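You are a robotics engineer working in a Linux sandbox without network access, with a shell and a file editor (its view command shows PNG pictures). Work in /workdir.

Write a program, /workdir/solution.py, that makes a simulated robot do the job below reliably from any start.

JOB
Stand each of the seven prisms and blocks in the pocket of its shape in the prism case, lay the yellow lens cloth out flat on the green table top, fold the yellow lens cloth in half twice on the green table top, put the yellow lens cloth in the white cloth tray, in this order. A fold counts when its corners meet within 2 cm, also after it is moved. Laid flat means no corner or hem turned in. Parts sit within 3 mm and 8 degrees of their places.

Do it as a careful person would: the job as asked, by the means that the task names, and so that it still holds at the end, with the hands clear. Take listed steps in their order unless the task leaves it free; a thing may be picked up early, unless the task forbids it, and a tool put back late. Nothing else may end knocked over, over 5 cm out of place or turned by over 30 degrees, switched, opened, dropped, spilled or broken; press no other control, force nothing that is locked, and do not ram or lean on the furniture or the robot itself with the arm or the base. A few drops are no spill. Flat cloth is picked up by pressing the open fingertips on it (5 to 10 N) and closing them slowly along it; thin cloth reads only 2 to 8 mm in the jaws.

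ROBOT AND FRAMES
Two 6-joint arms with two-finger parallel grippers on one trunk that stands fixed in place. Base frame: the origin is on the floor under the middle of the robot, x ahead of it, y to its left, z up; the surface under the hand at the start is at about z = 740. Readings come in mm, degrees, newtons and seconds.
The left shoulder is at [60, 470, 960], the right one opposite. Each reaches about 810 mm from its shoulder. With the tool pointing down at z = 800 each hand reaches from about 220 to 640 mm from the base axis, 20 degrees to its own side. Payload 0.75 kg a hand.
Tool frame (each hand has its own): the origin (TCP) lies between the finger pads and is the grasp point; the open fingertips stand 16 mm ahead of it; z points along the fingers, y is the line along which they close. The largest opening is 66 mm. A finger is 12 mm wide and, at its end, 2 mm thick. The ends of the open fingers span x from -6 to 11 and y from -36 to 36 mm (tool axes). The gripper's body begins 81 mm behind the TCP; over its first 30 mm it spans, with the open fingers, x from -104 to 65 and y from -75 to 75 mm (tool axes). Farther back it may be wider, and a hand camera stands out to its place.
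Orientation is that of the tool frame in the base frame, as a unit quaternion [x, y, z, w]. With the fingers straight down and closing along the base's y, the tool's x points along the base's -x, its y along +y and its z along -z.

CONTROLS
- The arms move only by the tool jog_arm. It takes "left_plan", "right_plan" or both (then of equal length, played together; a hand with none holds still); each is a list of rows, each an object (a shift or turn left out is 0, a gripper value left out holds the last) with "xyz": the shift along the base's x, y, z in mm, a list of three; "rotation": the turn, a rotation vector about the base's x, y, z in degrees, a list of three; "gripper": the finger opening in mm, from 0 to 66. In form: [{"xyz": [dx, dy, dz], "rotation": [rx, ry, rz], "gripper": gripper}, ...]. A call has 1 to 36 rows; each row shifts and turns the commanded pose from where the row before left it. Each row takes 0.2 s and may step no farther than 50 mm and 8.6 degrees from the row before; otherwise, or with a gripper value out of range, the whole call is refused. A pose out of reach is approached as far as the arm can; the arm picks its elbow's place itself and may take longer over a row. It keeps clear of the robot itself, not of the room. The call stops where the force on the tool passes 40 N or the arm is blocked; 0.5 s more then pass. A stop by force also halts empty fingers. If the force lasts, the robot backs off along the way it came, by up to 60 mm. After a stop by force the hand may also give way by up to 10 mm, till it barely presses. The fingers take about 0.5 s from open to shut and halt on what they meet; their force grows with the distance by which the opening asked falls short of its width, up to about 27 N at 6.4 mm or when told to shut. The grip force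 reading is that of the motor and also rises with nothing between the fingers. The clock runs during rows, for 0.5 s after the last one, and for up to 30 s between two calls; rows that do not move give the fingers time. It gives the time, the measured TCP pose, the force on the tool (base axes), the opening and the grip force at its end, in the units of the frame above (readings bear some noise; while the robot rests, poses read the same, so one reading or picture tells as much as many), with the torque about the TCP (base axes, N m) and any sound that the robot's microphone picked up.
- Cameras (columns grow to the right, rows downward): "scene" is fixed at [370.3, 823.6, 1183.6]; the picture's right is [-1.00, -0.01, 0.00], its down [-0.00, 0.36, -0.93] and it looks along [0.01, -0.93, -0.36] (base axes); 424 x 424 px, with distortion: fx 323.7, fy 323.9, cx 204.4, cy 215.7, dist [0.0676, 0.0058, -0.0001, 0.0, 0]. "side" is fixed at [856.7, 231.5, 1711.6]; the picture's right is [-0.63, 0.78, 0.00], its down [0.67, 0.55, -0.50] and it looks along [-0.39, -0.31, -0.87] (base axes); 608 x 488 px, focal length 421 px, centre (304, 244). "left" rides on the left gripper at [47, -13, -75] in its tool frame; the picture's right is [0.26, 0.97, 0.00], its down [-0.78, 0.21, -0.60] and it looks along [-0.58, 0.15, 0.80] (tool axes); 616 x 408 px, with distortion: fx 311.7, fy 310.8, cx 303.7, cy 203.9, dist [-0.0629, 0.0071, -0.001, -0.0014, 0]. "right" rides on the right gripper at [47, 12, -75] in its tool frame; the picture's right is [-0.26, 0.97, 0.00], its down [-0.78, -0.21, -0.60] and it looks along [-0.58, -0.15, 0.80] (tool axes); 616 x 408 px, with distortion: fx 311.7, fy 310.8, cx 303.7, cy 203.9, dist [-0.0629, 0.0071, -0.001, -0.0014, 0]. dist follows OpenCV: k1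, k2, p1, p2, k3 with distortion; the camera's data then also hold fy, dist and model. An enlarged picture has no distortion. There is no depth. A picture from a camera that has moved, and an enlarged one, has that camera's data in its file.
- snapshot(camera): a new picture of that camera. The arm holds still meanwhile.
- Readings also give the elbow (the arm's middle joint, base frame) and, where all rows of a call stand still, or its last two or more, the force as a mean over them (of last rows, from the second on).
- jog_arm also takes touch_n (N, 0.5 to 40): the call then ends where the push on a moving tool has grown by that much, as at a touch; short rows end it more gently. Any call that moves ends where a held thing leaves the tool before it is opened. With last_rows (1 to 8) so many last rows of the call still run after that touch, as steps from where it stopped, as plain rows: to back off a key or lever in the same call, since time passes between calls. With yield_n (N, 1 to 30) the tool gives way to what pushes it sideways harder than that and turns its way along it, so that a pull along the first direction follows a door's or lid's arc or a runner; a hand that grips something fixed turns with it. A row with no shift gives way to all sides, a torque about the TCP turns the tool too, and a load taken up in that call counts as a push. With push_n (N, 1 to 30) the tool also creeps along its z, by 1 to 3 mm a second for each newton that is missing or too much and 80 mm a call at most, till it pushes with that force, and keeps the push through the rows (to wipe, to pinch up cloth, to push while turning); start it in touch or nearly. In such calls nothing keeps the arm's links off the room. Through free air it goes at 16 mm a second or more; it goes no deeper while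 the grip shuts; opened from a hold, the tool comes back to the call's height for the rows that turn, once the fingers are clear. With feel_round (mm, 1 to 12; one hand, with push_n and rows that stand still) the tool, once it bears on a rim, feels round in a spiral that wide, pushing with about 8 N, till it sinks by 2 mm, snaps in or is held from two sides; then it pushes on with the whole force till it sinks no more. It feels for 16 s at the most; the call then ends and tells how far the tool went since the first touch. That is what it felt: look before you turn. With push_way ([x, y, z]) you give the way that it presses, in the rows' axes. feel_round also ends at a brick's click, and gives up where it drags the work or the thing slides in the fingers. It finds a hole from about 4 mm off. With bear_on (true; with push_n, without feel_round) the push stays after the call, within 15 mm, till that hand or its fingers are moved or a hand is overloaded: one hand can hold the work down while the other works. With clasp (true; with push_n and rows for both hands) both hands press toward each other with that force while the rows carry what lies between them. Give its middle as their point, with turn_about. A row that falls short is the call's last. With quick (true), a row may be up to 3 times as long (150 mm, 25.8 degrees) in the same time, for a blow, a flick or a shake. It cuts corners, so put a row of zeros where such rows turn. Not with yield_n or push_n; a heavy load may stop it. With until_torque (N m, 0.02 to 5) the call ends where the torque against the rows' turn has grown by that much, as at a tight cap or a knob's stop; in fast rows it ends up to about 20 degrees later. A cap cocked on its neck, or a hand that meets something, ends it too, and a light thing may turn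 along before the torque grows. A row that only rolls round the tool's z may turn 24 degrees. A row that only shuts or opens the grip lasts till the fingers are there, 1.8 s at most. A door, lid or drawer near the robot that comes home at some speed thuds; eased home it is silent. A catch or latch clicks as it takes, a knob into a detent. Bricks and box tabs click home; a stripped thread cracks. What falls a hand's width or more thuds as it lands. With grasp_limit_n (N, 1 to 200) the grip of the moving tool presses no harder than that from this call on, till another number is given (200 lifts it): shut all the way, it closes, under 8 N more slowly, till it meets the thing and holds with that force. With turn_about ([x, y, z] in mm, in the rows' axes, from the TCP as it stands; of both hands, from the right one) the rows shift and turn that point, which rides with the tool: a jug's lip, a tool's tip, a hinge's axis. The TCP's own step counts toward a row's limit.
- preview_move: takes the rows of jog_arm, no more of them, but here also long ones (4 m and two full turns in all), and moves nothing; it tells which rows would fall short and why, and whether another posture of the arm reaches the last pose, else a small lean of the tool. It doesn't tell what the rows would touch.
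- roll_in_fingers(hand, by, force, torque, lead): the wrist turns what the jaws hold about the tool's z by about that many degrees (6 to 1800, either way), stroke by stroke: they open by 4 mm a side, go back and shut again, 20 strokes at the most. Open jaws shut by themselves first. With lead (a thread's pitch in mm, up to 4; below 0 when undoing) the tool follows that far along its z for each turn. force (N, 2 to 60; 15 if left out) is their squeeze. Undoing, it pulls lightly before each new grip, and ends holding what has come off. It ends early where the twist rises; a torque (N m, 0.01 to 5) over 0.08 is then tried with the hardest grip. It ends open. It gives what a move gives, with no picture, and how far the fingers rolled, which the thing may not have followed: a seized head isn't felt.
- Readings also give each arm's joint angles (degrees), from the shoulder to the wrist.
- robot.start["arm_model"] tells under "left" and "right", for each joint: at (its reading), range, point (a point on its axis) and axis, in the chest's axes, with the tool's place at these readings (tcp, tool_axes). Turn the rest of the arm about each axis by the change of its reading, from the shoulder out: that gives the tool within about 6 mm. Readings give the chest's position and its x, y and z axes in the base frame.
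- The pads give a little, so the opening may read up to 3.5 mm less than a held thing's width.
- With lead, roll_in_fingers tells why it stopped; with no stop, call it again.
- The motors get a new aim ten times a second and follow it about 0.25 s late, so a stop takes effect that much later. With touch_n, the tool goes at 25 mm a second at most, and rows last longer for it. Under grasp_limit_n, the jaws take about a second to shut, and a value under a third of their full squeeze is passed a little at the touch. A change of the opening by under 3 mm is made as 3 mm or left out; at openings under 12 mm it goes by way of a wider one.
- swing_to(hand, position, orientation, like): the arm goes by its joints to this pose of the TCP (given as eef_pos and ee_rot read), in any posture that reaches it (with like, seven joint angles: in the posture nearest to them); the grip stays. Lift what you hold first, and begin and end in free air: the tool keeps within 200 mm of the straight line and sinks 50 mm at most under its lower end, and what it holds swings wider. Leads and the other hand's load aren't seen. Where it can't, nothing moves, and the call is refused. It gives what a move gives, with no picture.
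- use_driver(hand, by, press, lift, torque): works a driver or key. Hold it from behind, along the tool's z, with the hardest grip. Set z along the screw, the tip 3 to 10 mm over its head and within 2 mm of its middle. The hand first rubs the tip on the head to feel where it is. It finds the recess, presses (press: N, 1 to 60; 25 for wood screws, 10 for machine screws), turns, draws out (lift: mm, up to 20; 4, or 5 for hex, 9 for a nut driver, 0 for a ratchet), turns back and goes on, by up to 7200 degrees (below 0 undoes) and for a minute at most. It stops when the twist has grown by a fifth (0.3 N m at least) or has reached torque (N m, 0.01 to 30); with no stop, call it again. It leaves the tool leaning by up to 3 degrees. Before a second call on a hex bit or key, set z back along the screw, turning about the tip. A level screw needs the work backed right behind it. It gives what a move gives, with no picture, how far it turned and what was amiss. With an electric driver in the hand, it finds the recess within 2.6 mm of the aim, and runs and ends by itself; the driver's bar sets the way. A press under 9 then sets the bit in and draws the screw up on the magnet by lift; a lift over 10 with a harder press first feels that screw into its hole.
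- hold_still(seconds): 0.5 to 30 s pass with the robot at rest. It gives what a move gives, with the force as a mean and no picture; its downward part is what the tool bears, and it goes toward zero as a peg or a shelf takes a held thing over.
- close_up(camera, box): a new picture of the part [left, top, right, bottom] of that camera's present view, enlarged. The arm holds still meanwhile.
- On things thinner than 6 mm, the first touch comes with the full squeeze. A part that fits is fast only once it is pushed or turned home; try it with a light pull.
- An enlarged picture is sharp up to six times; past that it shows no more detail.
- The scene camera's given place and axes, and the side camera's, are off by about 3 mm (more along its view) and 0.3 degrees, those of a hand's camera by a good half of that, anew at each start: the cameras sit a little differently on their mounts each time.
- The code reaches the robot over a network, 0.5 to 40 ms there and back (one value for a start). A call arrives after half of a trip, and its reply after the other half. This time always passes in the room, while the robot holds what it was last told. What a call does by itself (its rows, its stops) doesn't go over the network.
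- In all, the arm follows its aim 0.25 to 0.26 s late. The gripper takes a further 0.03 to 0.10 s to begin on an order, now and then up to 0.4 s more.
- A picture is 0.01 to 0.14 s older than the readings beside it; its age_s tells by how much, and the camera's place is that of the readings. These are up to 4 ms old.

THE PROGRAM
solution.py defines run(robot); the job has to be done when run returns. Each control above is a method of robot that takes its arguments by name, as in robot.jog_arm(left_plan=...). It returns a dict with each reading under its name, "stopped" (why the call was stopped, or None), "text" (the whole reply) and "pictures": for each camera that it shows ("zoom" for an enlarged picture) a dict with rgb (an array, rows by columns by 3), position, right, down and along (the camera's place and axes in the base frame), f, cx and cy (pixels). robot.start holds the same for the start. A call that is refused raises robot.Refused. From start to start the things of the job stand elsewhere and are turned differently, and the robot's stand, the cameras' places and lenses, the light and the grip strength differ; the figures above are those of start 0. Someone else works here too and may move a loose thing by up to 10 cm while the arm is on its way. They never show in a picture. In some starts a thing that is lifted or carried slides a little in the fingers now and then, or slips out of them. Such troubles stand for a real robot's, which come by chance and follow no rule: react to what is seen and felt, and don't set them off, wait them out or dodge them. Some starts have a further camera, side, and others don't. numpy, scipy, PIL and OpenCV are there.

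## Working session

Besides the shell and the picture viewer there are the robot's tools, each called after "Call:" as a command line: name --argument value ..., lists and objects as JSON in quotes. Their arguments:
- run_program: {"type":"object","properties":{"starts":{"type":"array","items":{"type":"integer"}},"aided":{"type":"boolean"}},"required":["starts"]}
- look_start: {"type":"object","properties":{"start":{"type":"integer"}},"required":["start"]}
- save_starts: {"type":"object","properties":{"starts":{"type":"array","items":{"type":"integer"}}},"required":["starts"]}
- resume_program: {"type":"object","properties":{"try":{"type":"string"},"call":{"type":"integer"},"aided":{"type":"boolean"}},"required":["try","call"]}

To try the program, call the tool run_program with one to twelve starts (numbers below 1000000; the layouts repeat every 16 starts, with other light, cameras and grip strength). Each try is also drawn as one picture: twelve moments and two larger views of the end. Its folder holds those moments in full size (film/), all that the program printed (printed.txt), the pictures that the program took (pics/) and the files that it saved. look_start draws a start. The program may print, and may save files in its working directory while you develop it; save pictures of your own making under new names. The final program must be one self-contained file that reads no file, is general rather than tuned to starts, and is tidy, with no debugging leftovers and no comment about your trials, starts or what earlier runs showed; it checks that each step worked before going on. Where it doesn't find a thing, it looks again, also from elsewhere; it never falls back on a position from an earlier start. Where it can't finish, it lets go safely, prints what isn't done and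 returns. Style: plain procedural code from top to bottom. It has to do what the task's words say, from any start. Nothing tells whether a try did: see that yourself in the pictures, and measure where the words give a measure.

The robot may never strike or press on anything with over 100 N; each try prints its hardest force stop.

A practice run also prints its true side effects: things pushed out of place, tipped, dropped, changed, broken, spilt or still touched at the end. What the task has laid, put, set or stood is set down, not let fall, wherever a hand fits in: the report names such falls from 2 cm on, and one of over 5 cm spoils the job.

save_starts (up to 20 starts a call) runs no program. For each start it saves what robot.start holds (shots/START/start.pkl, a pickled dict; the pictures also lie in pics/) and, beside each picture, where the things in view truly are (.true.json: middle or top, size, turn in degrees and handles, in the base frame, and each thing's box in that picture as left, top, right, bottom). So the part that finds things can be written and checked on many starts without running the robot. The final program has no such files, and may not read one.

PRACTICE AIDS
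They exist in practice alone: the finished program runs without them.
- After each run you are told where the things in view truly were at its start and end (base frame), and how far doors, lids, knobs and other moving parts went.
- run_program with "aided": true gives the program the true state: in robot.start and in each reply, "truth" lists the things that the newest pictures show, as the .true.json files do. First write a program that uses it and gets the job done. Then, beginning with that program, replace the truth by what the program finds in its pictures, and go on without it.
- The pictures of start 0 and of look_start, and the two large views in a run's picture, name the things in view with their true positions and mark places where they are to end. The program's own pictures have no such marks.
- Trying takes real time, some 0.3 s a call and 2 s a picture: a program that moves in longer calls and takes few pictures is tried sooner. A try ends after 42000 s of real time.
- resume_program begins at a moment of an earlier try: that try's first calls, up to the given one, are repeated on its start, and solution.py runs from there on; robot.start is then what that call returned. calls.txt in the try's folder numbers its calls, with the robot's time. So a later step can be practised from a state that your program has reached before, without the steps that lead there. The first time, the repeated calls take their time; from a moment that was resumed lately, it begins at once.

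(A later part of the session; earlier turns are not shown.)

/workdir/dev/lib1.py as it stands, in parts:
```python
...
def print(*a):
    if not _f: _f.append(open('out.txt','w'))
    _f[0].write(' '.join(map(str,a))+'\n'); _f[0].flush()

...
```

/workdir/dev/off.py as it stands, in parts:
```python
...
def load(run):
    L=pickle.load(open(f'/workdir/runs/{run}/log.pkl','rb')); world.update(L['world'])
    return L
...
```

```bash
cd /workdir; cat src/87_folds.py src/88_job.py src/90_start.py
```

```text
# ---------------------------------------------------------------- gripping the cloth by its faces

# How far inside the cloth's edge the fingertips lie in such a grip.
BITE = 22.0


def side_pose(hand, point, ahead, pitch, roll=0.0, gape=0.0):
    """The pose of a hand on its side that points across the heading `ahead`, with its lower fingertip on a point."""
    R = turn(2, ahead) @ turn(0, ACROSS[hand] * (90.0 - pitch)) @ pointing(0.0) @ turn(2, ACROSS[hand] * roll)
    return point - R @ (TIP - [0.0, (gape / 2 + 2.5) * ACROSS[hand] * np.cos(np.radians(roll)), 0.0]), R


def flattest_pose(hand, point, ahead, roll=0.0, gape=0.0, least=15):
    """The side pose with the least pitch that keeps the hand off the table and the things on it, rolled as far toward
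    `roll` as the wrist goes."""
    points = things()
    points = points[np.abs(points - point).max(axis=1) < 260.0]
    for pitch in range(least, 73, 2):
        q = joints_for(hand, side_pose(hand, point, ahead, pitch, 0.0, gape), USUAL_WRIST)
        pose = side_pose(hand, point, ahead, pitch, roll if q is None else min(roll, 167.0 - q[5]), gape)
        if q is not None and apply(pose, BODY_CORNERS)[:, 2].min() > TABLE_Z + 12.0 and clearance(pose, max(gape, 20.0), points) > 7.0:
            break
    return pose


def low_tip(hand):
    pose = tool(hand)
    return apply(pose, TIP - [0.0, (opening(hand) / 2 + 2.5) * np.sign(pose[1][2, 1]), 0.0])


def glide(goals):
    """Slide the lower fingertips along the table to these points."""
    for _ in range(3):
        shifts = {hand: lifted(point - low_tip(hand), 0.0) for hand, point in goals.items()}
        count = min(int(max(map(np.linalg.norm, shifts.values())) / 3.0), 33)
        if count > 1:
            rub({hand: [{"xyz": (shift / count).tolist()}] * count for hand, shift in shifts.items()}, 2.0)


def move_upper_fingers(hands, gape):
    """Open or shut hands that lie on their sides, so that the lower fingers stay where they are."""
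    count, plans = int(max(abs(gape - opening(hand)) for hand in hands) / 6.0) + 1, {}
    for hand in hands:
        across = tool(hand)[1][:, 1]
        step = across * np.sign(across[2]) * (gape - opening(hand)) / 2 / count
        plans[hand + "_plan"] = [{"xyz": step.tolist(), "gripper": float(g)}
                                 for g in np.linspace(opening(hand), gape, count + 1)[1:]] + [{}, {}]
    take_readings(world["robot"].jog_arm(**plans))


def slip_under(mouths, ahead, depth=BITE - 2.0):
    """Slide the lower fingers under the cloth's edge at these points."""
    inward = {hand: bearing(ahead + 90.0 * ACROSS[hand]) for hand in mouths}
    poses = {hand: shifted(flattest_pose(hand, mouth, ahead, 0.0, 66.0, 33), -14.0 * inward[hand]) for hand, mouth in mouths.items()}
    settle({hand: shifted(pose, 10.0 * UP) for hand, pose in poses.items()}, 1.5, 3)
    move({hand: [pose] for hand, pose in poses.items()}, 4.0)
    glide({hand: mouth + depth * inward[hand] for hand, mouth in mouths.items()})
    probe("in", list(mouths))


def shut_on(hands, ahead, most=4.0):
    """Raise the cloth a little on the lower fingers and shut the upper ones on it; anew where a wrinkle keeps them
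    more than `most` apart. Tells whether all hands hold it."""
    move({hand: [flattest_pose(hand, lifted(low_tip(hand), TABLE_Z + 9.0), ahead, 0.0, opening(hand), 43)] for hand in hands}, 5.0)
    move_upper_fingers(hands, 0.0)
    for shift in (3.0, -6.0):
        thick = [hand for hand in hands if opening(hand) > most]
        if thick:
            log("  reseat", opening("left"), opening("right"))
            move_upper_fingers(thick, 22.0)
            slide_off(thick, [shift * bearing(ahead) + 4.0 * UP])
            move_upper_fingers(thick, 0.0)
    probe("shut", hands)
    return all(map(has_cloth, hands))


def convey(ways):
    """Lead hands that hold the cloth through poses, going on where a wrinkle gives in the jaws. Tells whether they
    got through with it."""
    for _ in range(3):
        through = move(ways, 14.0)
        if through or not all(map(has_cloth, ways)):
            break
        ways = {hand: way[-1:] for hand, way in ways.items()}
    return through and all(map(has_cloth, ways))


def slip_out(hands, ahead):
    """Open hands that lie on their sides and draw them out of the cloth."""
    set_grips({hand: 16.0 for hand in hands}, 3)
    move({hand: [shifted(tool(hand), z * UP - out * bearing(ahead + 90.0 * ACROSS[hand])) for out, z in ((12, 0), (30, 4), (40, 50))]
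          for hand in hands}, 8.0)


def ruck(points, ahead, draws):
    """Raise an arch in a side of the cloth: of two fingertips that press on it, the nearer is drawn toward the other."""
    chosen = next(joint_stances({
        hand: stances(hand, [(point, ahead + 90.0 * ACROSS[hand], lean, 0.2 * lean) for lean in (0, 15, 30, 40)], 50.0)
        for hand, point in points.items()}), None)
    if chosen is None:
        return False
    come_down(chosen)
    rub({hand: [{"gripper": 50.0 - draws[hand] * k / 6, "xyz": (draws[hand] / 12 * bearing(ahead)).tolist()} for k in range(1, 7)]
         for hand in chosen}, 5.0)
    log("  rucked", draws, opening("left"), opening("right"))
    return slide_off(chosen, [45.0 * UP])


def border_along(view, origin, along, inward):
    """Where a view shows the cloth to begin, as points whose x and y run from `origin` along and into a side of it."""
    grid, fingers = grid_on((-35, -35), (125, 55), 0.5, 2.0), finger_mask(view)
    pixels = project(view, origin + grid @ [along, inward, UP])
    cloth = cv2.morphologyEx(np.uint8(cloth_mask(view) & ~fingers), cv2.MORPH_CLOSE, np.ones((9, 9)))
    yellow, plain = largest_patch(sample(cloth, pixels) > 0.5), sample(~fingers, pixels) > 0.5
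    first, columns = yellow.argmax(axis=0), np.arange(grid.shape[1])
    return grid[first, columns][(first > 2) & plain[first - 3, columns]]


def find_mouth(view, origin, along, inward):
    """The arch in the side that runs from a corner of the cloth.

    Gives the point of the table under its crown, its height, and the length of the hem from the corner to the crown.
    """
    hem = border_along(view, origin, along, inward)
    if len(hem) < 120:
        return None, 0.0, 0.0
    hull = cv2.convexHull(np.float32(np.r_[hem[:, :2], hem[[0, -1], :2] + [0.0, 200.0]]))[:, 0]
    hull = hull[hull[:, 1] < 100.0]
    foot, eye = np.interp(hem[:, 0], *hull[hull[:, 0].argsort()].T), np.array([along, inward, UP]) @ (view["pose"][0] - origin)
    arch = eye + (hem - eye) * ((foot - eye[1]) / (hem[:, 1] - eye[1]))[:, None]
    corner = hull[(hull @ [1.0, 0.5]).argmin(), 0]
    steps = corner + np.arange(85.0)
    height = np.interp(steps, np.maximum.accumulate(arch[:, 0]), ndimage.median_filter(arch[:, 2], 5)) - 2.0
    crown = np.average(steps[20:], weights=(height[20:] - 0.55 * height[20:].max()).clip(1e-6))
    length = np.hypot(1.0, np.gradient(ndimage.gaussian_filter1d(height, 2.0)))[steps < crown].sum()
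    log("  mouth", view["camera"], "corner %.0f crown %.0f foot %.0f height %.1f length %.0f" % (corner, crown, np.interp(crown, hem[:, 0], foot), np.interp(crown, steps, height), length))
    return origin + crown * along + np.interp(crown, hem[:, 0], foot) * inward, np.interp(crown, steps, height), length


def find_corner(view, origin, first, second):
    """A corner of the cloth near `origin`, from which its sides run in two directions, as a view shows it."""
    sides, offset = (border_along(view, origin, first, second), border_along(view, origin, second, first)), np.zeros(2)
    for k in (0, 1) * 3:
        near = sides[k][np.abs(sides[k][:, 0] - offset[k] - 22.0) < 20.0, 1]
        offset[1 - k] = np.percentile(near, 25) if len(near) > 8 else 0.0
    log("  corner", view["camera"], offset, len(near), origin + offset @ [first, second])
    return origin + offset @ [first, second]


def take_corners(quad):
    """Grip both sides of the cloth by their faces, a little ahead of its near corners.

    Gives for each hand where its grip lay on the table, and how far ahead of the corner; None if one has failed.
    """
    ahead, lacking = heading(pose_of(quad)[1][:, 0]), HANDS
    sides = {hand: (lifted(quad[k], TABLE_Z), bearing(heading(side)), bearing(heading(side) + 90.0 * ACROSS[hand]))
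             for hand, k, side in zip(HANDS, (1, 2), (quad[0] - quad[1], quad[3] - quad[2]))}
    hover = {hand: joints_for(hand, flattest_pose(hand, corner + 20.0 * (along - inward + UP), ahead, 0.0, 66.0, 33), USUAL_WRIST)
             for hand, (corner, along, inward) in sides.items()}
    if any(q is None for q in hover.values()):
        return None
    for draw in (18.0, 25.0, 31.0):
        draws = {"left": draw, "right": draw + 6.0 * (sides_of(quad)[1] < 0.7 * CLOTH_SIDE)}
        if not ruck({hand: np.dot([1.0, 35.0, 12.0], sides[hand]) for hand in lacking}, ahead, draws):
            return None
        swing_all(hover, TABLE_Z + 45.0)
        world["tag"] = "film:hover"
        found = {hand: find_mouth(look(hand), *sides[hand]) for hand in HANDS}
        world["tag"] = None
        lacking = [hand for hand in HANDS if found[hand][1] < 5.0]
        if not lacking:
            break
    else:
        return None
    slip_under({hand: mouth for hand, (mouth, _, _) in found.items()}, ahead)
    if not shut_on(HANDS, ahead):
        slip_out(HANDS, ahead)
        return None
    return {hand: (mouth + BITE * sides[hand][2], length - 2.0) for hand, (mouth, _, length) in found.items()}


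# ---------------------------------------------------------------- folding and stowing the cloth

def see_quadrangle():
    """The cloth's outline and its quadrangle, seen from above; two times None if there is none."""
    outline = see_cloth()
    return outline, None if outline is None else quadrangle(outline, 0.0)


def measures(quad, outline, depth, length):
    """Tells whether the cloth is a rectangle of about this depth, ahead of the robot, and this length."""
    excess = sides_of(quad) - [depth, length, depth, length]
    stray = shape_of(outline, [{"at": corner} for corner in quad])[1]
    log("MEASURES", sides_of(quad).round(), round(stray))
    return excess.min() > -22.0 and excess.max() < 18.0 and stray < 18.0


def half_circle(first, last, angles):
    """Points of the upright half circle from one point of the table to another."""
    middle, half = (first + last) / 2, (last - first) / 2
    return [middle - x * half + (0.9 * z * np.linalg.norm(half) + 13.0) * UP for x, z, _ in map(bearing, angles)]


def turn_page(quad, grips):
    """Lay the held near corners of the cloth on its far ones, rolling the hands over. Tells whether they got through."""
    (forward, left, _), ahead = pose_of(quad)[1].T, heading(pose_of(quad)[1][:, 0])
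    excess = max(1.5 * (reach_to(hand, quad[k]) - 660.0) for hand, k in zip(HANDS, (0, 3)))
    pull = np.clip(max(excess, quad[:, 0].max() - 520.0), 0.0, max(quad[:, 0].min() - 195.0, 0.0)) * forward
    first = {hand: point - pull for hand, (point, _) in grips.items()}
    far = {hand: lifted(quad[k], TABLE_Z) - pull for hand, k in zip(HANDS, (0, 3))}

    def poses(angles, rolls, least=15):
        goals = {hand: far[hand] - length * forward + ACROSS[hand] * BITE * left for hand, (_, length) in grips.items()}
        line = goals["left"] - goals["right"]
        excess = np.linalg.norm(line) - np.linalg.norm(first["left"] - first["right"])
        strain = (excess - np.clip(excess, -8.0, 8.0)) / 2 * unit(line)
        log("  goals", goals, strain)
        return {hand: [flattest_pose(hand, point, ahead, roll, 0.0, least)
                       for point, roll in zip(half_circle(first[hand], goals[hand] + ACROSS[hand] * strain, angles), rolls)] for hand in HANDS}

    if not convey({hand: [flattest_pose(hand, first[hand] + shift, ahead, roll)
                         for shift, roll in ((pull + 30.0 * UP, 10.0), (42.0 * UP, 20.0))] for hand in HANDS}):
        return False
    if not convey(poses((45, 70, 90), (45, 70, 90))):
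        return False
    probe("turn90", HANDS)
    if not (convey(poses((112, 135), (108, 126))) and convey(poses([157], [138], 37))):
        return False
    probe("look", [])
    far = {hand: find_corner(look(hand), corner + 2.0 * UP, -forward, ACROSS[hand] * left) - 2.0 * UP for hand, corner in far.items()}
    convey(poses((135, 120), (170, 205)))
    probe("flipped", HANDS)
    landing = poses((145, 165, 180), (195, 185, 180))
    if not convey(landing):
        return False
    settle({hand: way[-1] for hand, way in landing.items()}, 1.5, 2)
    probe("landed", HANDS)
    slip_out(HANDS, ahead)
    world["cloth"] = (far["left"] + far["right"]) / 2 - CLOTH_SIDE / 4 * forward
    return True


def hold_down(point, yaw, beside):
    """Press the left fingertips on the cloth, clear of the right hand's stance `beside`. Tells whether they bear."""
    options = [(point + 2.5 * UP, yaw + off, lean, 0.2 * abs(off)) for off in (0, 15, 30) for lean in (20, 30, 40, 47)]
    for way in stances("left", options, 46.0):
        if apart({"left": way, "right": beside}) > 20.0:
            come_down({"left": way})
            rub({"left": [{}]}, 5.0, bear_on=True)
            return True
    return False


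def scoop(spot):
    """Slide a right finger under a fold, while the left hand holds the cloth down, and grip all its layers.

    Gives the fingertips' place in the frame of that spot, or None.
    """
    ahead = spot["inward"] - 90.0
    over, under = (joints_for("right", side_pose("right", point, ahead, 33.0, 0.0, 66.0), USUAL_WRIST)
                   for point in (pinch_point(spot, -20.0) + 50.0 * UP, pinch_point(spot, 26.0)))
    if over is None or under is None or not swing("right", over, TABLE_Z + 45.0, grip=66.0):
        return None
    if not hold_down(pinch_point(spot, 80.0), ahead - 90.0, {"q": under, "pose": tool_at("right", under), "gape": 66.0}):
        return None
    slip_under({"right": pinch_point(spot, -5.0)}, ahead, 31.0)
    slide_off(["left"], [40.0 * UP, 70.0 * (UP + bearing(spot["inward"]))])
    if shut_on(["right"], ahead, 10.0):
        return apply(inverse(frame_of(spot)), lifted(tip("right"), TABLE_Z))
    slip_out(["right"], ahead)
    return None


def stow(quad):
    """Take the packet by its right side and draw it over the rim into the tray. Tells whether the hand got through."""
    spine, tray = on_side(quad, 2), world["tray"]
    bite = scoop(spine)
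    if bite is None:
        return False
    inward = spine["inward"] + wrap(heading(tray[1][:, 0]) - spine["inward"], 90.0)
    goal = compose((tray[0], turn(2, inward)), (np.array([bite[0] - sides_of(quad)[[1, 3]].mean() / 2, bite[1], 0.0]), np.eye(3)))

    def poses(frame, steps):
        return [side_pose("right", apply(frame, [x, 0.0, z]), heading(frame[1][:, 0]) - 90.0, pitch, 0.0, opening("right"))
                for x, z, pitch in steps]

    way = poses((low_tip("right"), turn(2, spine["inward"])), [(-25, 38, 45)])
    way += poses(goal, ((170, 50, 45), (20, 48, 45), (4, 36, 50), (0, 5, 58)))
    world["cloth"] = tray[0]
    if not convey({"right": way}):
        return False
    probe("down", ["right"])
    move_upper_fingers(["right"], 24.0)
    move({"right": poses(goal, ((-10, 4, 70), (-26, 5, 88)))}, 5.0)
    probe("back", ["right"])
    return slide_off(["right"], [60.0 * UP])


def see_tray():
    """Find the tray anew, where it was or elsewhere. Tells whether it was found."""
    views = []
    for spot in (world["tray"][0], (420, -250), (420, -500), (420, 30)):
        views += watch(spot)
        found = find_tray(views)
        if found:
            world["tray"] = found
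            return True
    return False


def shift_tray(travel):
    """Push the tray along the table, and keep count of how far it has been pushed."""
    before = world["tray"]
    step_aside(["left"])
    push_tray(travel)
    world["tray"] = shifted(before, travel)
    see_tray()
    error = world["tray"][0] - before[0] - travel
    log("tray", world["tray"][0], heading(world["tray"][1][:, 0]), error)
    world["pushed"] = world["pushed"] + travel + error


def clear_place():
    """Push the tray aside and choose a place for the flat cloth. Tells whether the tray was found."""
    views = watch((420, -350)) + watch((420, 30))
    cloth, green, seen = chart(views)
    world.update(pushed=np.zeros(3), tray=find_tray(views),
                 cloth=MAP[cloth].mean(axis=0) if cloth.any() else np.array([580.0, -300.0, TABLE_Z]))
    if world["tray"] is None:
        world["tray"] = np.array([420.0, -400.0, TABLE_Z]), np.eye(3)
        if not see_tray():
            return False
    vacated = region_of(rectangle(world["tray"], TRAY_SIDE + 50.0, TRAY_SIDE + 50.0))
    room = depth_in(ndimage.binary_closing(green | cloth | vacated | ~seen, np.ones((3, 3))))
    world["place"] = choose_place(room)
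    log("place", world["place"][0], heading(world["place"][1][:, 0]), "tray", world["tray"][0], heading(world["tray"][1][:, 0]))
    make_room()
    return True


def make_room():
    """Push the tray to the right of the cloth's place, if it does not stand there."""
    border = world["place"][0][1] - CLOTH_SIDE / 2 - 155.0
    for _ in range(3):
        x, excess = world["tray"][0][0], rectangle(world["tray"], TRAY_SIDE, TRAY_SIDE)[:, 1].max() - border
        if excess > 12.0:
            shift_tray(np.array([np.clip(x, 370.0, 420.0) - x, -excess, 0.0]))


def bring(goal, depth, width, twist=0.0):
    """Slide the cloth to a point, square to the robot, after a turn by `twist`. Gives its quadrangle there, or None if it
    has not got these measures then."""
    for _ in range(3):
        outline, quad = see_quadrangle()
        if outline is None:
            return None
        here, there = pose_of(quad), (goal, turn(2, twist))
        off = here[0] - goal
        if (-25.0 < off[0] < 60.0 and abs(off[1]) < 28.0 and gap(here, there)[1] < 9.0) or not slide(here, there):
            break
        twist = 0.0
    else:
        outline, quad = see_quadrangle()
    return quad if outline is not None and measures(quad, outline, depth, width) else None


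def fold(goal, width, twist=0.0):
    """Fold the cloth in half at a point of the table, after a turn by `twist`. Tells whether it has half its depth then."""
    for attempt in range(3):
        quad = bring(goal, CLOTH_SIDE, width, twist * (attempt == 0))
        result("brought")
        checkpoint("brought%d" % width)
        if quad is None:
            return False
        bites = take_corners(quad)
        log("bites", bites, opening("left"), opening("right"))
        if bites:
            break
    if not (bites and turn_page(quad, bites)):
        return False
    outline, quad = see_quadrangle()
    return outline is not None and measures(quad, outline, CLOTH_SIDE / 2, width)


def make_strip():
    if spread_cloth() is None:
        return "laying the cloth flat"
    result("flat")
    checkpoint("flat")
    return first_fold()


def first_fold():
    done = fold(world["place"][0], CLOTH_SIDE)
    result("fold1")
    checkpoint("strip")
    return None if done else "the first fold"


def make_packet():
    done = fold(np.maximum(world["place"][0], [405.0, -125.0, 0.0]), CLOTH_SIDE / 2, 90.0)
    result("fold2")
    checkpoint("packet")
    return None if done else "the second fold"


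def stow_packet():
    see_tray()
    make_room()
    for _ in range(3):
        outline, quad = see_quadrangle()
        if outline is None or not measures(quad, outline, CLOTH_SIDE / 2, CLOTH_SIDE / 2):
            return "the second fold"
        if stow(quad):
            break
    else:
        return "putting the cloth in the tray"
    outline, quad = see_quadrangle()
    result("stowed")
    checkpoint("stowed")
    measures(quad, outline, CLOTH_SIDE / 2, CLOTH_SIDE / 2)
    return None


def fold_and_stow():
    """One go at the cloth, from whatever state it is in. Gives the step that failed, or None."""
    return make_strip() or make_packet() or stow_packet()


# ---------------------------------------------------------------- the job

def wake_up(robot):
    start = robot.start
    world.update(robot=robot, sightings=[], stay=0, case=None, loose={}, seated={}, missed=[],
                 lenses={camera: as_view(picture) for camera, picture in start["pictures"].items()})
    for hand in HANDS:
        shoulder = np.array(start["arm_model"][hand]["point"][1]) + [0.0, 0.0, start["chest position"][2]]
        world[hand] = {"shoulder": shoulder, "calibration": np.zeros(len(CALIBRATION_SPREAD)), "slack": np.zeros(6)}
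        world[hand]["q"] = read_joints(hand, start)
        world[hand]["mount"] = compose(inverse(tool(hand)), world["lenses"][hand]["pose"])
    take_readings(start)
```

```bash
cd /workdir; cat dev/cj.py dev/e73.py dev/e74.py dev/full.py dev/mk.sh dev/l3.sh dev/fl.py; ls runs | tail -30
```

```text
trace('calibrate_arm','pinch','lay_down','push_tray','slide','turn_page','scoop','stow',args=0)
def TC(): return np.array(TRUTH['yellow lens cloth']['own_corners'])
def own():
    t=TRUTH.get('yellow lens cloth'); return t and (np.array(t['own_corners']).astype(int).tolist(),t['lies_open'],t['top_z'])
_pw=plan_way
def plan_way(*a):
    r=_pw(*a)
    if r is None: log('NO PLAN')
    return r
_sc=see_cloth
def see_cloth():
    world['tag']='watch'; o=_sc(); world['tag']=None
    if o is not None:
        sides,stray=shape_of(o,four_corners(o,0.)); log('SEE area',area_of(o)/9e4,sides.round(),stray,own())
    return o
_insp=inspect
def inspect(ch):
    world['tag']='hover'; r=_insp(ch); world['tag']=None
    log(' inspect',{h[0]:(w['corner']['at'].round().tolist(),r and r[h]['at'].round().tolist(),round(w['yaw']),w['lean'],round(w['cost'])) for h,w in ch.items()}); return r
_pc=press_and_close
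def press_and_close(ch):
    T=TC() if TRUTH else np.zeros((4,3)); _pc(ch)
    for h,w in ch.items():
        d=np.linalg.norm(T[:,:2]-w['corner']['at'],axis=1); k=d.argmin(); R=turn(2,-w['corner']['inward']); c=lifted(w['corner']['at'],TABLE_Z)
        log('PINCH',h[0],w['kind'],int(w['depth']),'off %d lean %d ang %d r %d'%(wrap(w['yaw']+90-w['corner']['inward'],180),w['lean'],w['corner']['angle'],reach_to(h,c)),'k%d d%d z%d'%(k,d[k],T[k,2]-741),'open',opening(h),'touch',(R@(w.get('touch',c)-c))[:2].round(),'pin',(R@(tip(h)-c))[:2].round())
PROBE=[True]
def probe(tag,hands):
    if not PROBE[0]: return
    world['tag']='film:'+tag
    for h in hands: look(h)
    if tag!='look': look('scene',box_corners(lifted(TC().mean(0),770),[130,160,40]))
    world['tag']='film:look' if tag=='look' else None
    if tag!='look': log('  probe',tag,TC().astype(int).tolist(),{h[0]:(tip(h).round().astype(int).tolist(),opening(h)) for h in hands})
def result(tag):
    if not TRUTH: return
    T=TC(); D=np.linalg.norm(T[:,None]-T[None],axis=2); VIEWS[-1]['result']=tag
    log('RES',tag,'max %.0f'%D.max(),['%d/%d: %+.0f %+.0f %+.0f'%(i,j,*(T[i]-T[j])) for i in range(4) for j in range(i) if D[i,j]<80])
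def prepare(robot):
    wake_up(robot); locate_case(); swing('right',rest('right'),grip=66.)
    calibrate_arm('left',['left']); swing('left',rest('left')); calibrate_arm('right',['left','right'])
    for n in OUTLINES:
        if n in TRUTH: world['loose'][n]=(np.array(TRUTH[n]['centre']),np.eye(3))
    clear_place(); checkpoint('cal')
def cloth_job(f=None):
    r=(f or fold_and_stow)(); log('FAILED',r); print(r)
    if r: put_down(world['place'])
    if not r and abs(world['pushed'][1])>15: see_tray(); shift_tray(-world['pushed']); log('pushed',world['pushed'])
    result('end')
def run(robot): dev_run(robot,main)
_meas=measures
def measures(quad,outline,depth,length):
    r=_meas(quad,outline,depth,length); T=TC(); D=np.sort(np.linalg.norm(T[:,None]-T[None],axis=2),axis=1)
    worst=D[:,1].max() if length>200 else D.max(); log('   verdict',r,'true %.0f'%worst); return r or worst<40
def main(robot):
    prepare(robot); cloth_job()
def main(robot):
    resume(robot); world['place']=(np.array([420.,-110,740]),np.eye(3)); cloth_job(lambda: first_fold() or make_packet() or stow_packet())
trace('next_transfer','pick','set_down','put_aside','insert','check_seats','stand_prisms',args=1)
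def main(robot):
    wake_up(robot); locate_case(); swing('right',rest('right'),grip=66.)
    calibrate_arm('left',['left']); print('prisms',stand_prisms(),world['readings']['clock'])
    swing('left',rest('left')); calibrate_arm('right',['left','right'])
    checkpoint('prisms'); clear_place(); checkpoint('cal'); cloth_job()
#!/bin/bash
cd /workdir; cat src/*.py dev/hooks.py dev/trace.py "$@" > solution.py; python3 -m py_compile solution.py
dev/dup.sh
cd /workdir; date; r=$(ls -d runs/$1* | head -1); grep -vE "inspect|verdict|cpu${2:+|$2}" $r/out.txt | sed -E "s/^\[([0-9]+) [0-9]+s\]/\1/; s/, 74[01]\]/]/g; s/array//g; s/np.float64//g; s/'//g; s/([0-9]\.[0-9])[0-9]+/\1/g; s/, /,/g; s/ +/ /g; s/\],\[/|/g" | cut -c1-170
# fl.py run cols width [crop y0 y1 fractions]: film frames
exec(open('/workdir/dev/off.py').read())
import os; os.path.exists("/workdir/v/a.png") and os.remove("/workdir/v/a.png")
L=load(sys.argv[1]); ims=[]; a,b=(float(sys.argv[4]),float(sys.argv[5])) if len(sys.argv)>5 else (0,1)
for v in L['views']:
    if str(v['tag']).startswith('film:') and (len(sys.argv)<7 or int(sys.argv[6])<=v['n']<=int(sys.argv[7])):
        d=dec(v); im=d['rgb']; im=np.ascontiguousarray((im*170/np.percentile(im,85)).clip(0,255).astype(np.uint8))
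        for k,p in enumerate(v['truth']['yellow lens cloth']['own_corners']):
            u=project(d,np.array(p,float))
            if np.abs(u).max()<3000: cv2.circle(im,(int(u[0]),int(u[1])),2,(255,0,0),-1)
        im=np.ascontiguousarray(im[int(a*len(im)):int(b*len(im))]); cv2.putText(im,'%d %s'%(v['n'],v['tag'][5:]),(3,20),0,.7,(255,0,255),2); ims.append(im)
show(ims,int(sys.argv[2]),int(sys.argv[3]))
085_start60
085_start61
085_start63
085_start64
085_start65
085_start66
085_start67
085_start68
085_start69
085_start70
085_start72
085_start75
086_start68
087_start68
088_start68
089_start68
090_start68
091_start68
092_start32
092_start33
092_start34
092_start35
092_start37
092_start38
092_start39
092_start40
092_start41
092_start42
092_start46
092_start47
```

```bash
cd /workdir; dev/l3.sh 092_start38 "PINCH|pinch|CHOSE|lay_down|ironed" | tail -42
```

```text
268 CHECKPOINT w11 268
268 OPEN [(6,3),(4,3),(8,7),(1,-2)] [284. 294. 289. 284.]
287 SEE area 0.9 [279. 282. 276. 276.] 8.9 ([[566,-126,748|574,144,750|294,174,752|286,-114,744]],0.9,752.0)
287 CHECKPOINT w12 287
287 OPEN [(7,5),(6,3),(11,13),(-1,-4)] [286. 293. 288. 277.]
287 RES flat max 405 []
287 CHECKPOINT flat 287
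290 SEE area 0.9 [277. 282. 276. 276.] 9.0 ([[566,-126,748|574,144,750|294,174,752|286,-114,744]],0.9,752.0)
290 MEASURES [285. 293. 290. 277.] 8
290 RES brought max 405 []
290 CHECKPOINT brought290 290
295 rucked {left: 18.0,right: (18.0)} 30.6 31.5
298 mouth left corner 6 crown 28 foot -2 height 11.1 length 28
299 mouth right corner 8 crown 33 foot -0 height 8.6 length 28
307 probe in [[566,-127,747|570,149,750|300,161|292,-106]] {l: ([319,134,766],66.0),r: ([312,-78,767],65.7)}
312 probe shut [[566,-127,747|570,149,750|304,147,773|301,-93,780]] {l: ([324,150,766],1.5),r: ([315,-85,767],1.5)}
312 bites {left: (([319.3,155.3,740. ]),(25.8)),right: (([307.5 ,-93.8,740. ]),(25.5))} 1.5 1.5
313 goals {left: ([492.9,135.9,740. ]),right: ([482.2,-96.7,740. ])} [-0.2 -4.3 -0. ]
317 probe turn90 [[507,-129,747|516,148,750|371,144,882|369,-103,881]] {l: ([376,148,859],1.5),r: ([366,-95,858],1.5)}
317 goals {left: ([492.9,135.9,740. ]),right: ([482.2,-96.7,740. ])} [-0.2 -4.3 -0. ]
318 goals {left: ([492.9,135.9,740. ]),right: ([482.2,-96.7,740. ])} [-0.2 -4.3 -0. ]
320 corner left [2. 0.2] 80 [518.0 156.2 742. ]
321 corner right [ 3. -10.] 79 [ 502.8 -130.0 742. ]
321 goals {left: ([490.9,135.8 ,740. ]),right: ([ 478.6,-106.5, 740. ])} [0. 0. 0.]
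325 probe flipped [[507,-129,748|517,148,751|462,144,835|438,-118,841]] {l: ([435,141,842],1.5),r: ([422,-102,842],1.5)}
325 goals {left: ([490.9,135.8 ,740. ]),right: ([ 478.6,-106.5, 740. ])} [0. 0. 0.]
330 probe landed [[507,-128,748|517,148,751|517,140,750|499,-116,765]] {l: ([491,135,755],1.2),r: ([479,-105,754],1.2)}
332 turn_page () -> True open 15.6 15.6
335 SEE area 0.4 [136. 292. 134. 291.] 7.3 ([[507,-129,746|519,151,749|521,157,753|504,-128,747]],0.5,754.0)
335 MEASURES [143. 294. 146. 292.] 4
335 RES fold1 max 286 [2/1: +2 +6 +4,3/0: -3 +1 +1]
335 CHECKPOINT strip 335
338 SEE area 0.4 [138. 293. 135. 287.] 6.5 ([[507,-129,746|519,151,749|521,157,753|504,-128,747]],0.5,754.0)
344 slide () -> True open 49.5 49.5
347 SEE area 0.4 [280. 137. 250. 141.] 19.4 ([[579,40,743|301,64,749|292,66,753|576,39,744]],0.4,769.0)
347 MEASURES [293. 141. 255. 147.] 16
347 RES brought max 288 [2/1: -9 +2 +4,3/0: -3 -1 +1]
347 CHECKPOINT brought145 347
347 RES fold2 max 288 [2/1: -9 +2 +4,3/0: -3 -1 +1]
347 CHECKPOINT packet 347
347 FAILED the second fold
347 RES end max 288 [2/1: -9 +2 +4,3/0: -3 -1 +1]
```

```bash
cd /workdir; cat dev/hooks.py dev/off.py dev/fz.py; python3 - <<'E'
import json,glob
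f=glob.glob('/workdir/shots/0/pics/*scene*.true.json')[0]
d=json.load(open(f))
for t in (d if isinstance(d,list) else d.get('things',d)):
    if 'cloth' in str(t): print(t)
E
```

```text
# ================= DEV HOOKS (not in the final program)
import pickle as _pk, time as _tm, traceback as _tb
VERBOSE=False; _out=[]; VIEWS=[]; MOVES=[]; TRUTH={}
def log(*a):
    if not _out: _out.append(open('out.txt','w'))
    np.set_printoptions(precision=2,suppress=True,linewidth=200)
    _out[0].write('[%d %.0fs] '%(_Rob.n,world.get('readings',{}).get('clock',0))+' '.join(('%.2f'%x if isinstance(x,float) else str(x)) for x in a)+'\n'); _out[0].flush()
class _Rob:
    n=0
    def __init__(s,r): s.r=r; s.start=r.start; s.Refused=r.Refused; s.note(r.start)
    def note(s,o):
        for t in o.get('truth') or []: TRUTH[t['name']]=t
    def __getattr__(s,name):
        def f(**k):
            o=getattr(s.r,name)(**k); _Rob.n+=1; s.note(o)
            if o.get('stopped'): log('STOPPED',name,o['stopped'][:150])
            if k.get('push_n') and VERBOSE: log('TEXT',o['text'][:900].replace('\n',' | '))
            for key in o:
                if 'short' in key: log('SHORT',key,str(o[key])[:150])
            return o
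        return f
_look=look
def look(camera,around=None):
    v=_look(camera,around); v['n']=_Rob.n
    VIEWS.append(dict(v,rgb=cv2.imencode('.png',v['rgb'].astype(np.uint8))[1],tag=world.get('tag'),truth=dict(TRUTH)))
    return v
_follow=follow
def follow(paths,grips=None,**o):
    before={h:(world[h]['q'].copy(),world[h]['slack'].copy()) for h in paths}
    r=_follow(paths,grips,**o)
    for h in paths: MOVES.append((h,before[h],np.array(paths[h]),world[h]['q'].copy(),r,o))
    return r
def dump():
    _pk.dump(dict(views=VIEWS,moves=MOVES,world={k:v for k,v in world.items() if k not in('robot','readings')},truth=TRUTH,ckpt=CKPT),open('log.pkl','wb'))
def dev_run(robot,fn):
    try: fn(_Rob(robot))
    except Exception: log(_tb.format_exc()); print("EXC",_tb.format_exc()[-200:])
    finally: log('cpu',_tm.process_time()); dump()
CKPT={}
def checkpoint(name):
    w={k:v for k,v in world.items() if k not in('robot','surveyed','lenses')}
    w['readings']={k:v for k,v in w['readings'].items() if k not in('pictures','truth')}
    w['lenses']={c:dict(v,rgb=v['rgb'].shape) for c,v in world['lenses'].items()}
    CKPT[name]=(_Rob.n,_pk.dumps(w)); log('CHECKPOINT',name,_Rob.n)
def restore(robot,blob):
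    import base64,zlib
    n,b=_pk.loads(zlib.decompress(base64.b64decode(blob))); world.update(_pk.loads(b)); _Rob.n=n; world['robot']=robot
    for v in world['lenses'].values(): v['rgb']=np.zeros(v['rgb'],np.float32)
import glob,pickle,sys,time,json
import os; os.path.exists("/workdir/v/a.png") and os.remove("/workdir/v/a.png")
exec(''.join(open(f).read() for f in sorted(glob.glob('/workdir/src/*.py'))))
np.set_printoptions(precision=2,suppress=True,linewidth=200)
class Fake:
    def __init__(s,n): s.start=pickle.load(open(f'/workdir/shots/{n%16}/start.pkl','rb'))
def truth0(n): return {t['name']:t for t in json.load(open(f'/workdir/shots/{n%16}/pics/000_side.true.json'))['things']}
def load(run):
    L=pickle.load(open(f'/workdir/runs/{run}/log.pkl','rb')); world.update(L['world'])
    return L
def dec(v): return dict(v,rgb=cv2.imdecode(v['rgb'],1).astype(np.float32))
def show(ims,cols,w=None,fn='/workdir/v/a.png'):
    ims=[np.clip(i,0,255).astype(np.uint8) for i in ims]; ims=[np.dstack([i]*3) if i.ndim==2 else i for i in ims]
    w=w or 1800//cols; h=int(w*ims[0].shape[0]/ims[0].shape[1]); o=[]
    for im in ims:
        s=min(w/im.shape[1],h/im.shape[0]); im=cv2.resize(im,None,fx=s,fy=s,interpolation=cv2.INTER_AREA)[:h,:w]; b=np.zeros((h,w,3),np.uint8); b[:im.shape[0],:im.shape[1]]=im; o.append(b)
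    while len(o)%cols: o.append(np.zeros((h,w,3),np.uint8))
    cv2.imwrite(fn,np.vstack([np.hstack(o[i:i+cols]) for i in range(0,len(o),cols)])[:,:,::-1])
def draw_prism(im,view,name,pose,col=(255,0,0)):
    fr=wire_frame(name,1.5); w=edges_in_sight(fr,apply(inverse(pose),view['pose'][0]))
    for p in project(view,apply(pose,fr[0][w>0])): cv2.circle(im,(int(p[0]*8),int(p[1]*8)),6,col,-1,cv2.LINE_AA,3)
    return im
def u8(v): return np.ascontiguousarray(np.clip(v['rgb'],0,255).astype(np.uint8))
# fz.py run cols width n[:x0:y0:x1:y1]... : chosen views, cropped
exec(open('/workdir/dev/off.py').read())
L=load(glob.glob('/workdir/runs/'+sys.argv[1]+'*')[0].split('/')[-1]); ims=[]
for a in sys.argv[4:]:
    a=list(map(int,a.split(':'))); v=[v for v in L['views'] if v['n']==a[0]][0]; d=dec(v); im=d['rgb']
    im=np.ascontiguousarray((255*(im*190/np.percentile(im,90)/255).clip(0,1)**.7).astype(np.uint8))
    for p in v['truth'].get('yellow lens cloth',{}).get('own_corners',[]):
        u=project(d,np.array(p,float))
        if np.abs(u).max()<3000: cv2.circle(im,(int(u[0]),int(u[1])),1,(255,0,0),-1)
    if len(a)>1: im=im[a[2]:a[4],a[1]:a[3]]
    ims.append(cv2.resize(im,None,fx=3,fy=3,interpolation=cv2.INTER_CUBIC))
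show(ims,int(sys.argv[2]),int(sys.argv[3]))
{'name': 'yellow lens cloth', 'centre': [595.0, -417.0, 765.0], 'corners': [[601.0, -554.0, 741.0], [651.0, -344.0, 792.0], [612.0, -315.0, 752.0], [536.0, -534.0, 741.0]], 'top_z': 808.0, 'own_corners': [[605.0, -319.0, 741.0], [604.0, -424.0, 740.0], [601.0, -554.0, 741.0], [546.0, -415.0, 761.0]], 'lies_open': 0.2, 'box': [133, 190, 170, 214]}
{'name': 'white cloth tray inside', 'top': [376.0, -453.0, 743.0], 'size': [200.0, 200.0], 'yaw': -86.0}
{'name': 'white cloth tray', 'centre': [376.0, -453.0, 752.0], 'size': [210.0, 210.0, 25.0], 'yaw': -86.0, 'tilt': 0, 'foot_top_z': [740.0, 765.0], 'box': [180, 189, 234, 211]}
```

```bash
cd /workdir; dev/l3.sh 092_start41 "PINCH|pinch|CHOSE|lay_down|ironed" | sed -n '/CHECKPOINT flat/,$p' | head -70
```

```text
233 CHECKPOINT flat 233
236 SEE area 0.9 [293. 279. 273. 253.] 19.8 ([[262,139|535,126|561,-139|284,-138,753]],0.9,756.0)
236 MEASURES [290. 291. 279. 286.] 17
236 RES brought max 408 []
236 CHECKPOINT brought290 236
241 rucked {left: 18.0,right: (18.0)} 31.0 30.9
244 mouth left corner 2 crown 57 foot -1 height 1.5 length 56
245 mouth right corner -2 crown 46 foot -5 height 13.8 length 53
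250 rucked {left: 25.0,right: (25.0)} 23.2 65.9
253 mouth left corner 7 crown 63 foot -4 height 0.1 length 61
254 mouth right corner -4 crown 45 foot -4 height 5.6 length 52
259 rucked {left: 31.0,right: (31.0)} 17.3 65.9
262 mouth left corner 12 crown 62 foot -5 height 0.1 length 56
263 mouth right corner -5 crown 41 foot -1 height 2.7 length 49
263 bites None 65.9 65.9
266 SEE area 0.9 [279. 285. 273. 254.] 20.8 ([[275,145|532,126|562,-135|282,-134,748]],0.9,757.0)
266 MEASURES [275. 296. 291. 285.] 16
266 RES brought max 401 []
266 CHECKPOINT brought290 266
271 rucked {left: 18.0,right: (18.0)} 30.9 30.6
274 mouth left corner 3 crown 47 foot -0 height 0.1 length 50
275 mouth right corner 5 crown 41 foot -1 height 7.5 length 39
280 rucked {left: 25.0,right: (25.0)} 25.2 65.6
283 mouth left corner 6 crown 74 foot 2 height 4.4 length 71
284 mouth right corner 4 crown 42 foot -1 height 6.1 length 42
289 rucked {left: 31.0,right: (31.0)} 17.9 65.6
292 mouth left corner 6 crown 30 foot 3 height 15.5 length 30
293 mouth right corner 2 crown 40 foot -1 height 5.9 length 40
301 probe in [[274,133|528,128|561,-135|286,-126,750]] {l: ([304,107,768],65.9),r: ([312,-105,769],65.2)}
306 probe shut [[279,132,777|528,128|561,-135|295,-120,776]] {l: ([313,119,770],1.6),r: ([322,-114,766],1.6)}
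306 bites {left: (([303.9,126.3,740. ]),(28.1)),right: (([ 311.3,-122.3, 740. ]),(38.1))} 1.6 1.6
307 goals {left: ([478.6,125.6,740. ]),right: ([ 481.6,-115.2, 740. ])} [-0. 0. 0.]
311 probe turn90 [[353,133,875|496,131,749|505,-145|375,-126,876]] {l: ([360,130,840],1.6),r: ([373,-121,848],1.6)}
311 goals {left: ([478.6,125.6,740. ]),right: ([ 481.6,-115.2, 740. ])} [-0. 0. 0.]
312 goals {left: ([478.6,125.6,740. ]),right: ([ 481.6,-115.2, 740. ])} [-0. 0. 0.]
314 corner left [1.5 4.5] 79 [505.1 143.3 742. ]
315 corner right [13.5 -7. ] 79 [ 506.5 -144.0 742. ]
315 goals {left: ([477.1,121.1,740. ]),right: ([ 468.2,-122.3, 740. ])} [0. 0. 0.]
319 probe flipped [[450,142,810|498,131,749|506,-146|439,-137,818]] {l: ([422,123,821],1.6),r: ([422,-121,832],1.6)}
319 goals {left: ([477.1,121.1,740. ]),right: ([ 468.2,-122.3, 740. ])} [0. 0. 0.]
325 probe landed [[508,137,758|498,131,749|506,-146|490,-134,753]] {l: ([477,120,754],1.6),r: ([468,-121,754],1.6)}
327 turn_page () -> True open 16.3 15.9
330 SEE area 0.4 [139. 293. 136. 286.] 9.2 ([[510,142,750|496,134,748|506,-148|494,-139,742]],0.5,755.0)
330 MEASURES [147. 294. 141. 294.] 6
330 RES fold1 max 290 [1/0: -14 -8 -2,3/2: -12 +9 +1]
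330 CHECKPOINT strip 330
333 SEE area 0.4 [139. 291. 136. 287.] 8.1 ([[510,142,750|496,134,748|506,-148|494,-139,742]],0.5,755.0)
339 slide () -> True open 50.0 49.7
342 SEE area 0.4 [288. 139. 291. 137.] 5.4 ([[276,67,749|285,54,748|566,75|557,62,742]],0.5,755.0)
342 MEASURES [294. 146. 293. 141.] 4
342 RES brought max 290 [1/0: +9 -13 -1,3/2: -9 -13 +1]
342 CHECKPOINT brought145 342
347 rucked {left: 18.0,right: (24.0)} 30.9 24.9
350 mouth left corner 4 crown 49 foot -2 height 4.8 length 46
351 mouth right corner 3 crown 29 foot 0 height 9.1 length 29
356 rucked {left: 25.0,right: (31.0)} 23.2 65.9
359 mouth left corner 0 crown 34 foot -2 height 5.3 length 35
360 mouth right corner -4 crown 24 foot -3 height 2.6 length 28
364 rucked {left: 31.0,right: (37.0)} 66.0 11.1
367 mouth left corner -8 crown 29 foot -1 height 3.5 length 39
368 mouth right corner 4 crown 66 foot -5 height 9.1 length 65
368 bites None 66.0 66.0
371 SEE area 0.4 [284. 141. 274. 140.] 8.9 ([[265,61,744|283,50,742|557,68|547,56,742]],0.5,753.0)
371 MEASURES [294. 146. 277. 145.] 5
371 RES brought max 292 [1/0: +18 -11 -2,3/2: -10 -12 +1]
371 CHECKPOINT brought145 371
376 rucked {left: 18.0,right: (24.0)} 30.2 25.0
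379 mouth left corner 0 crown 38 foot 1 height 3.4 length 39
380 mouth right corner -2 crown 24 foot -4 height 8.0 length 28
384 rucked {left: 25.0,right: (31.0)} 25.3 66.0
```

```bash
cd /workdir; python3 dev/fl.py 092_start41 6 330 0 1 292 326
```

```text
(no output)
```

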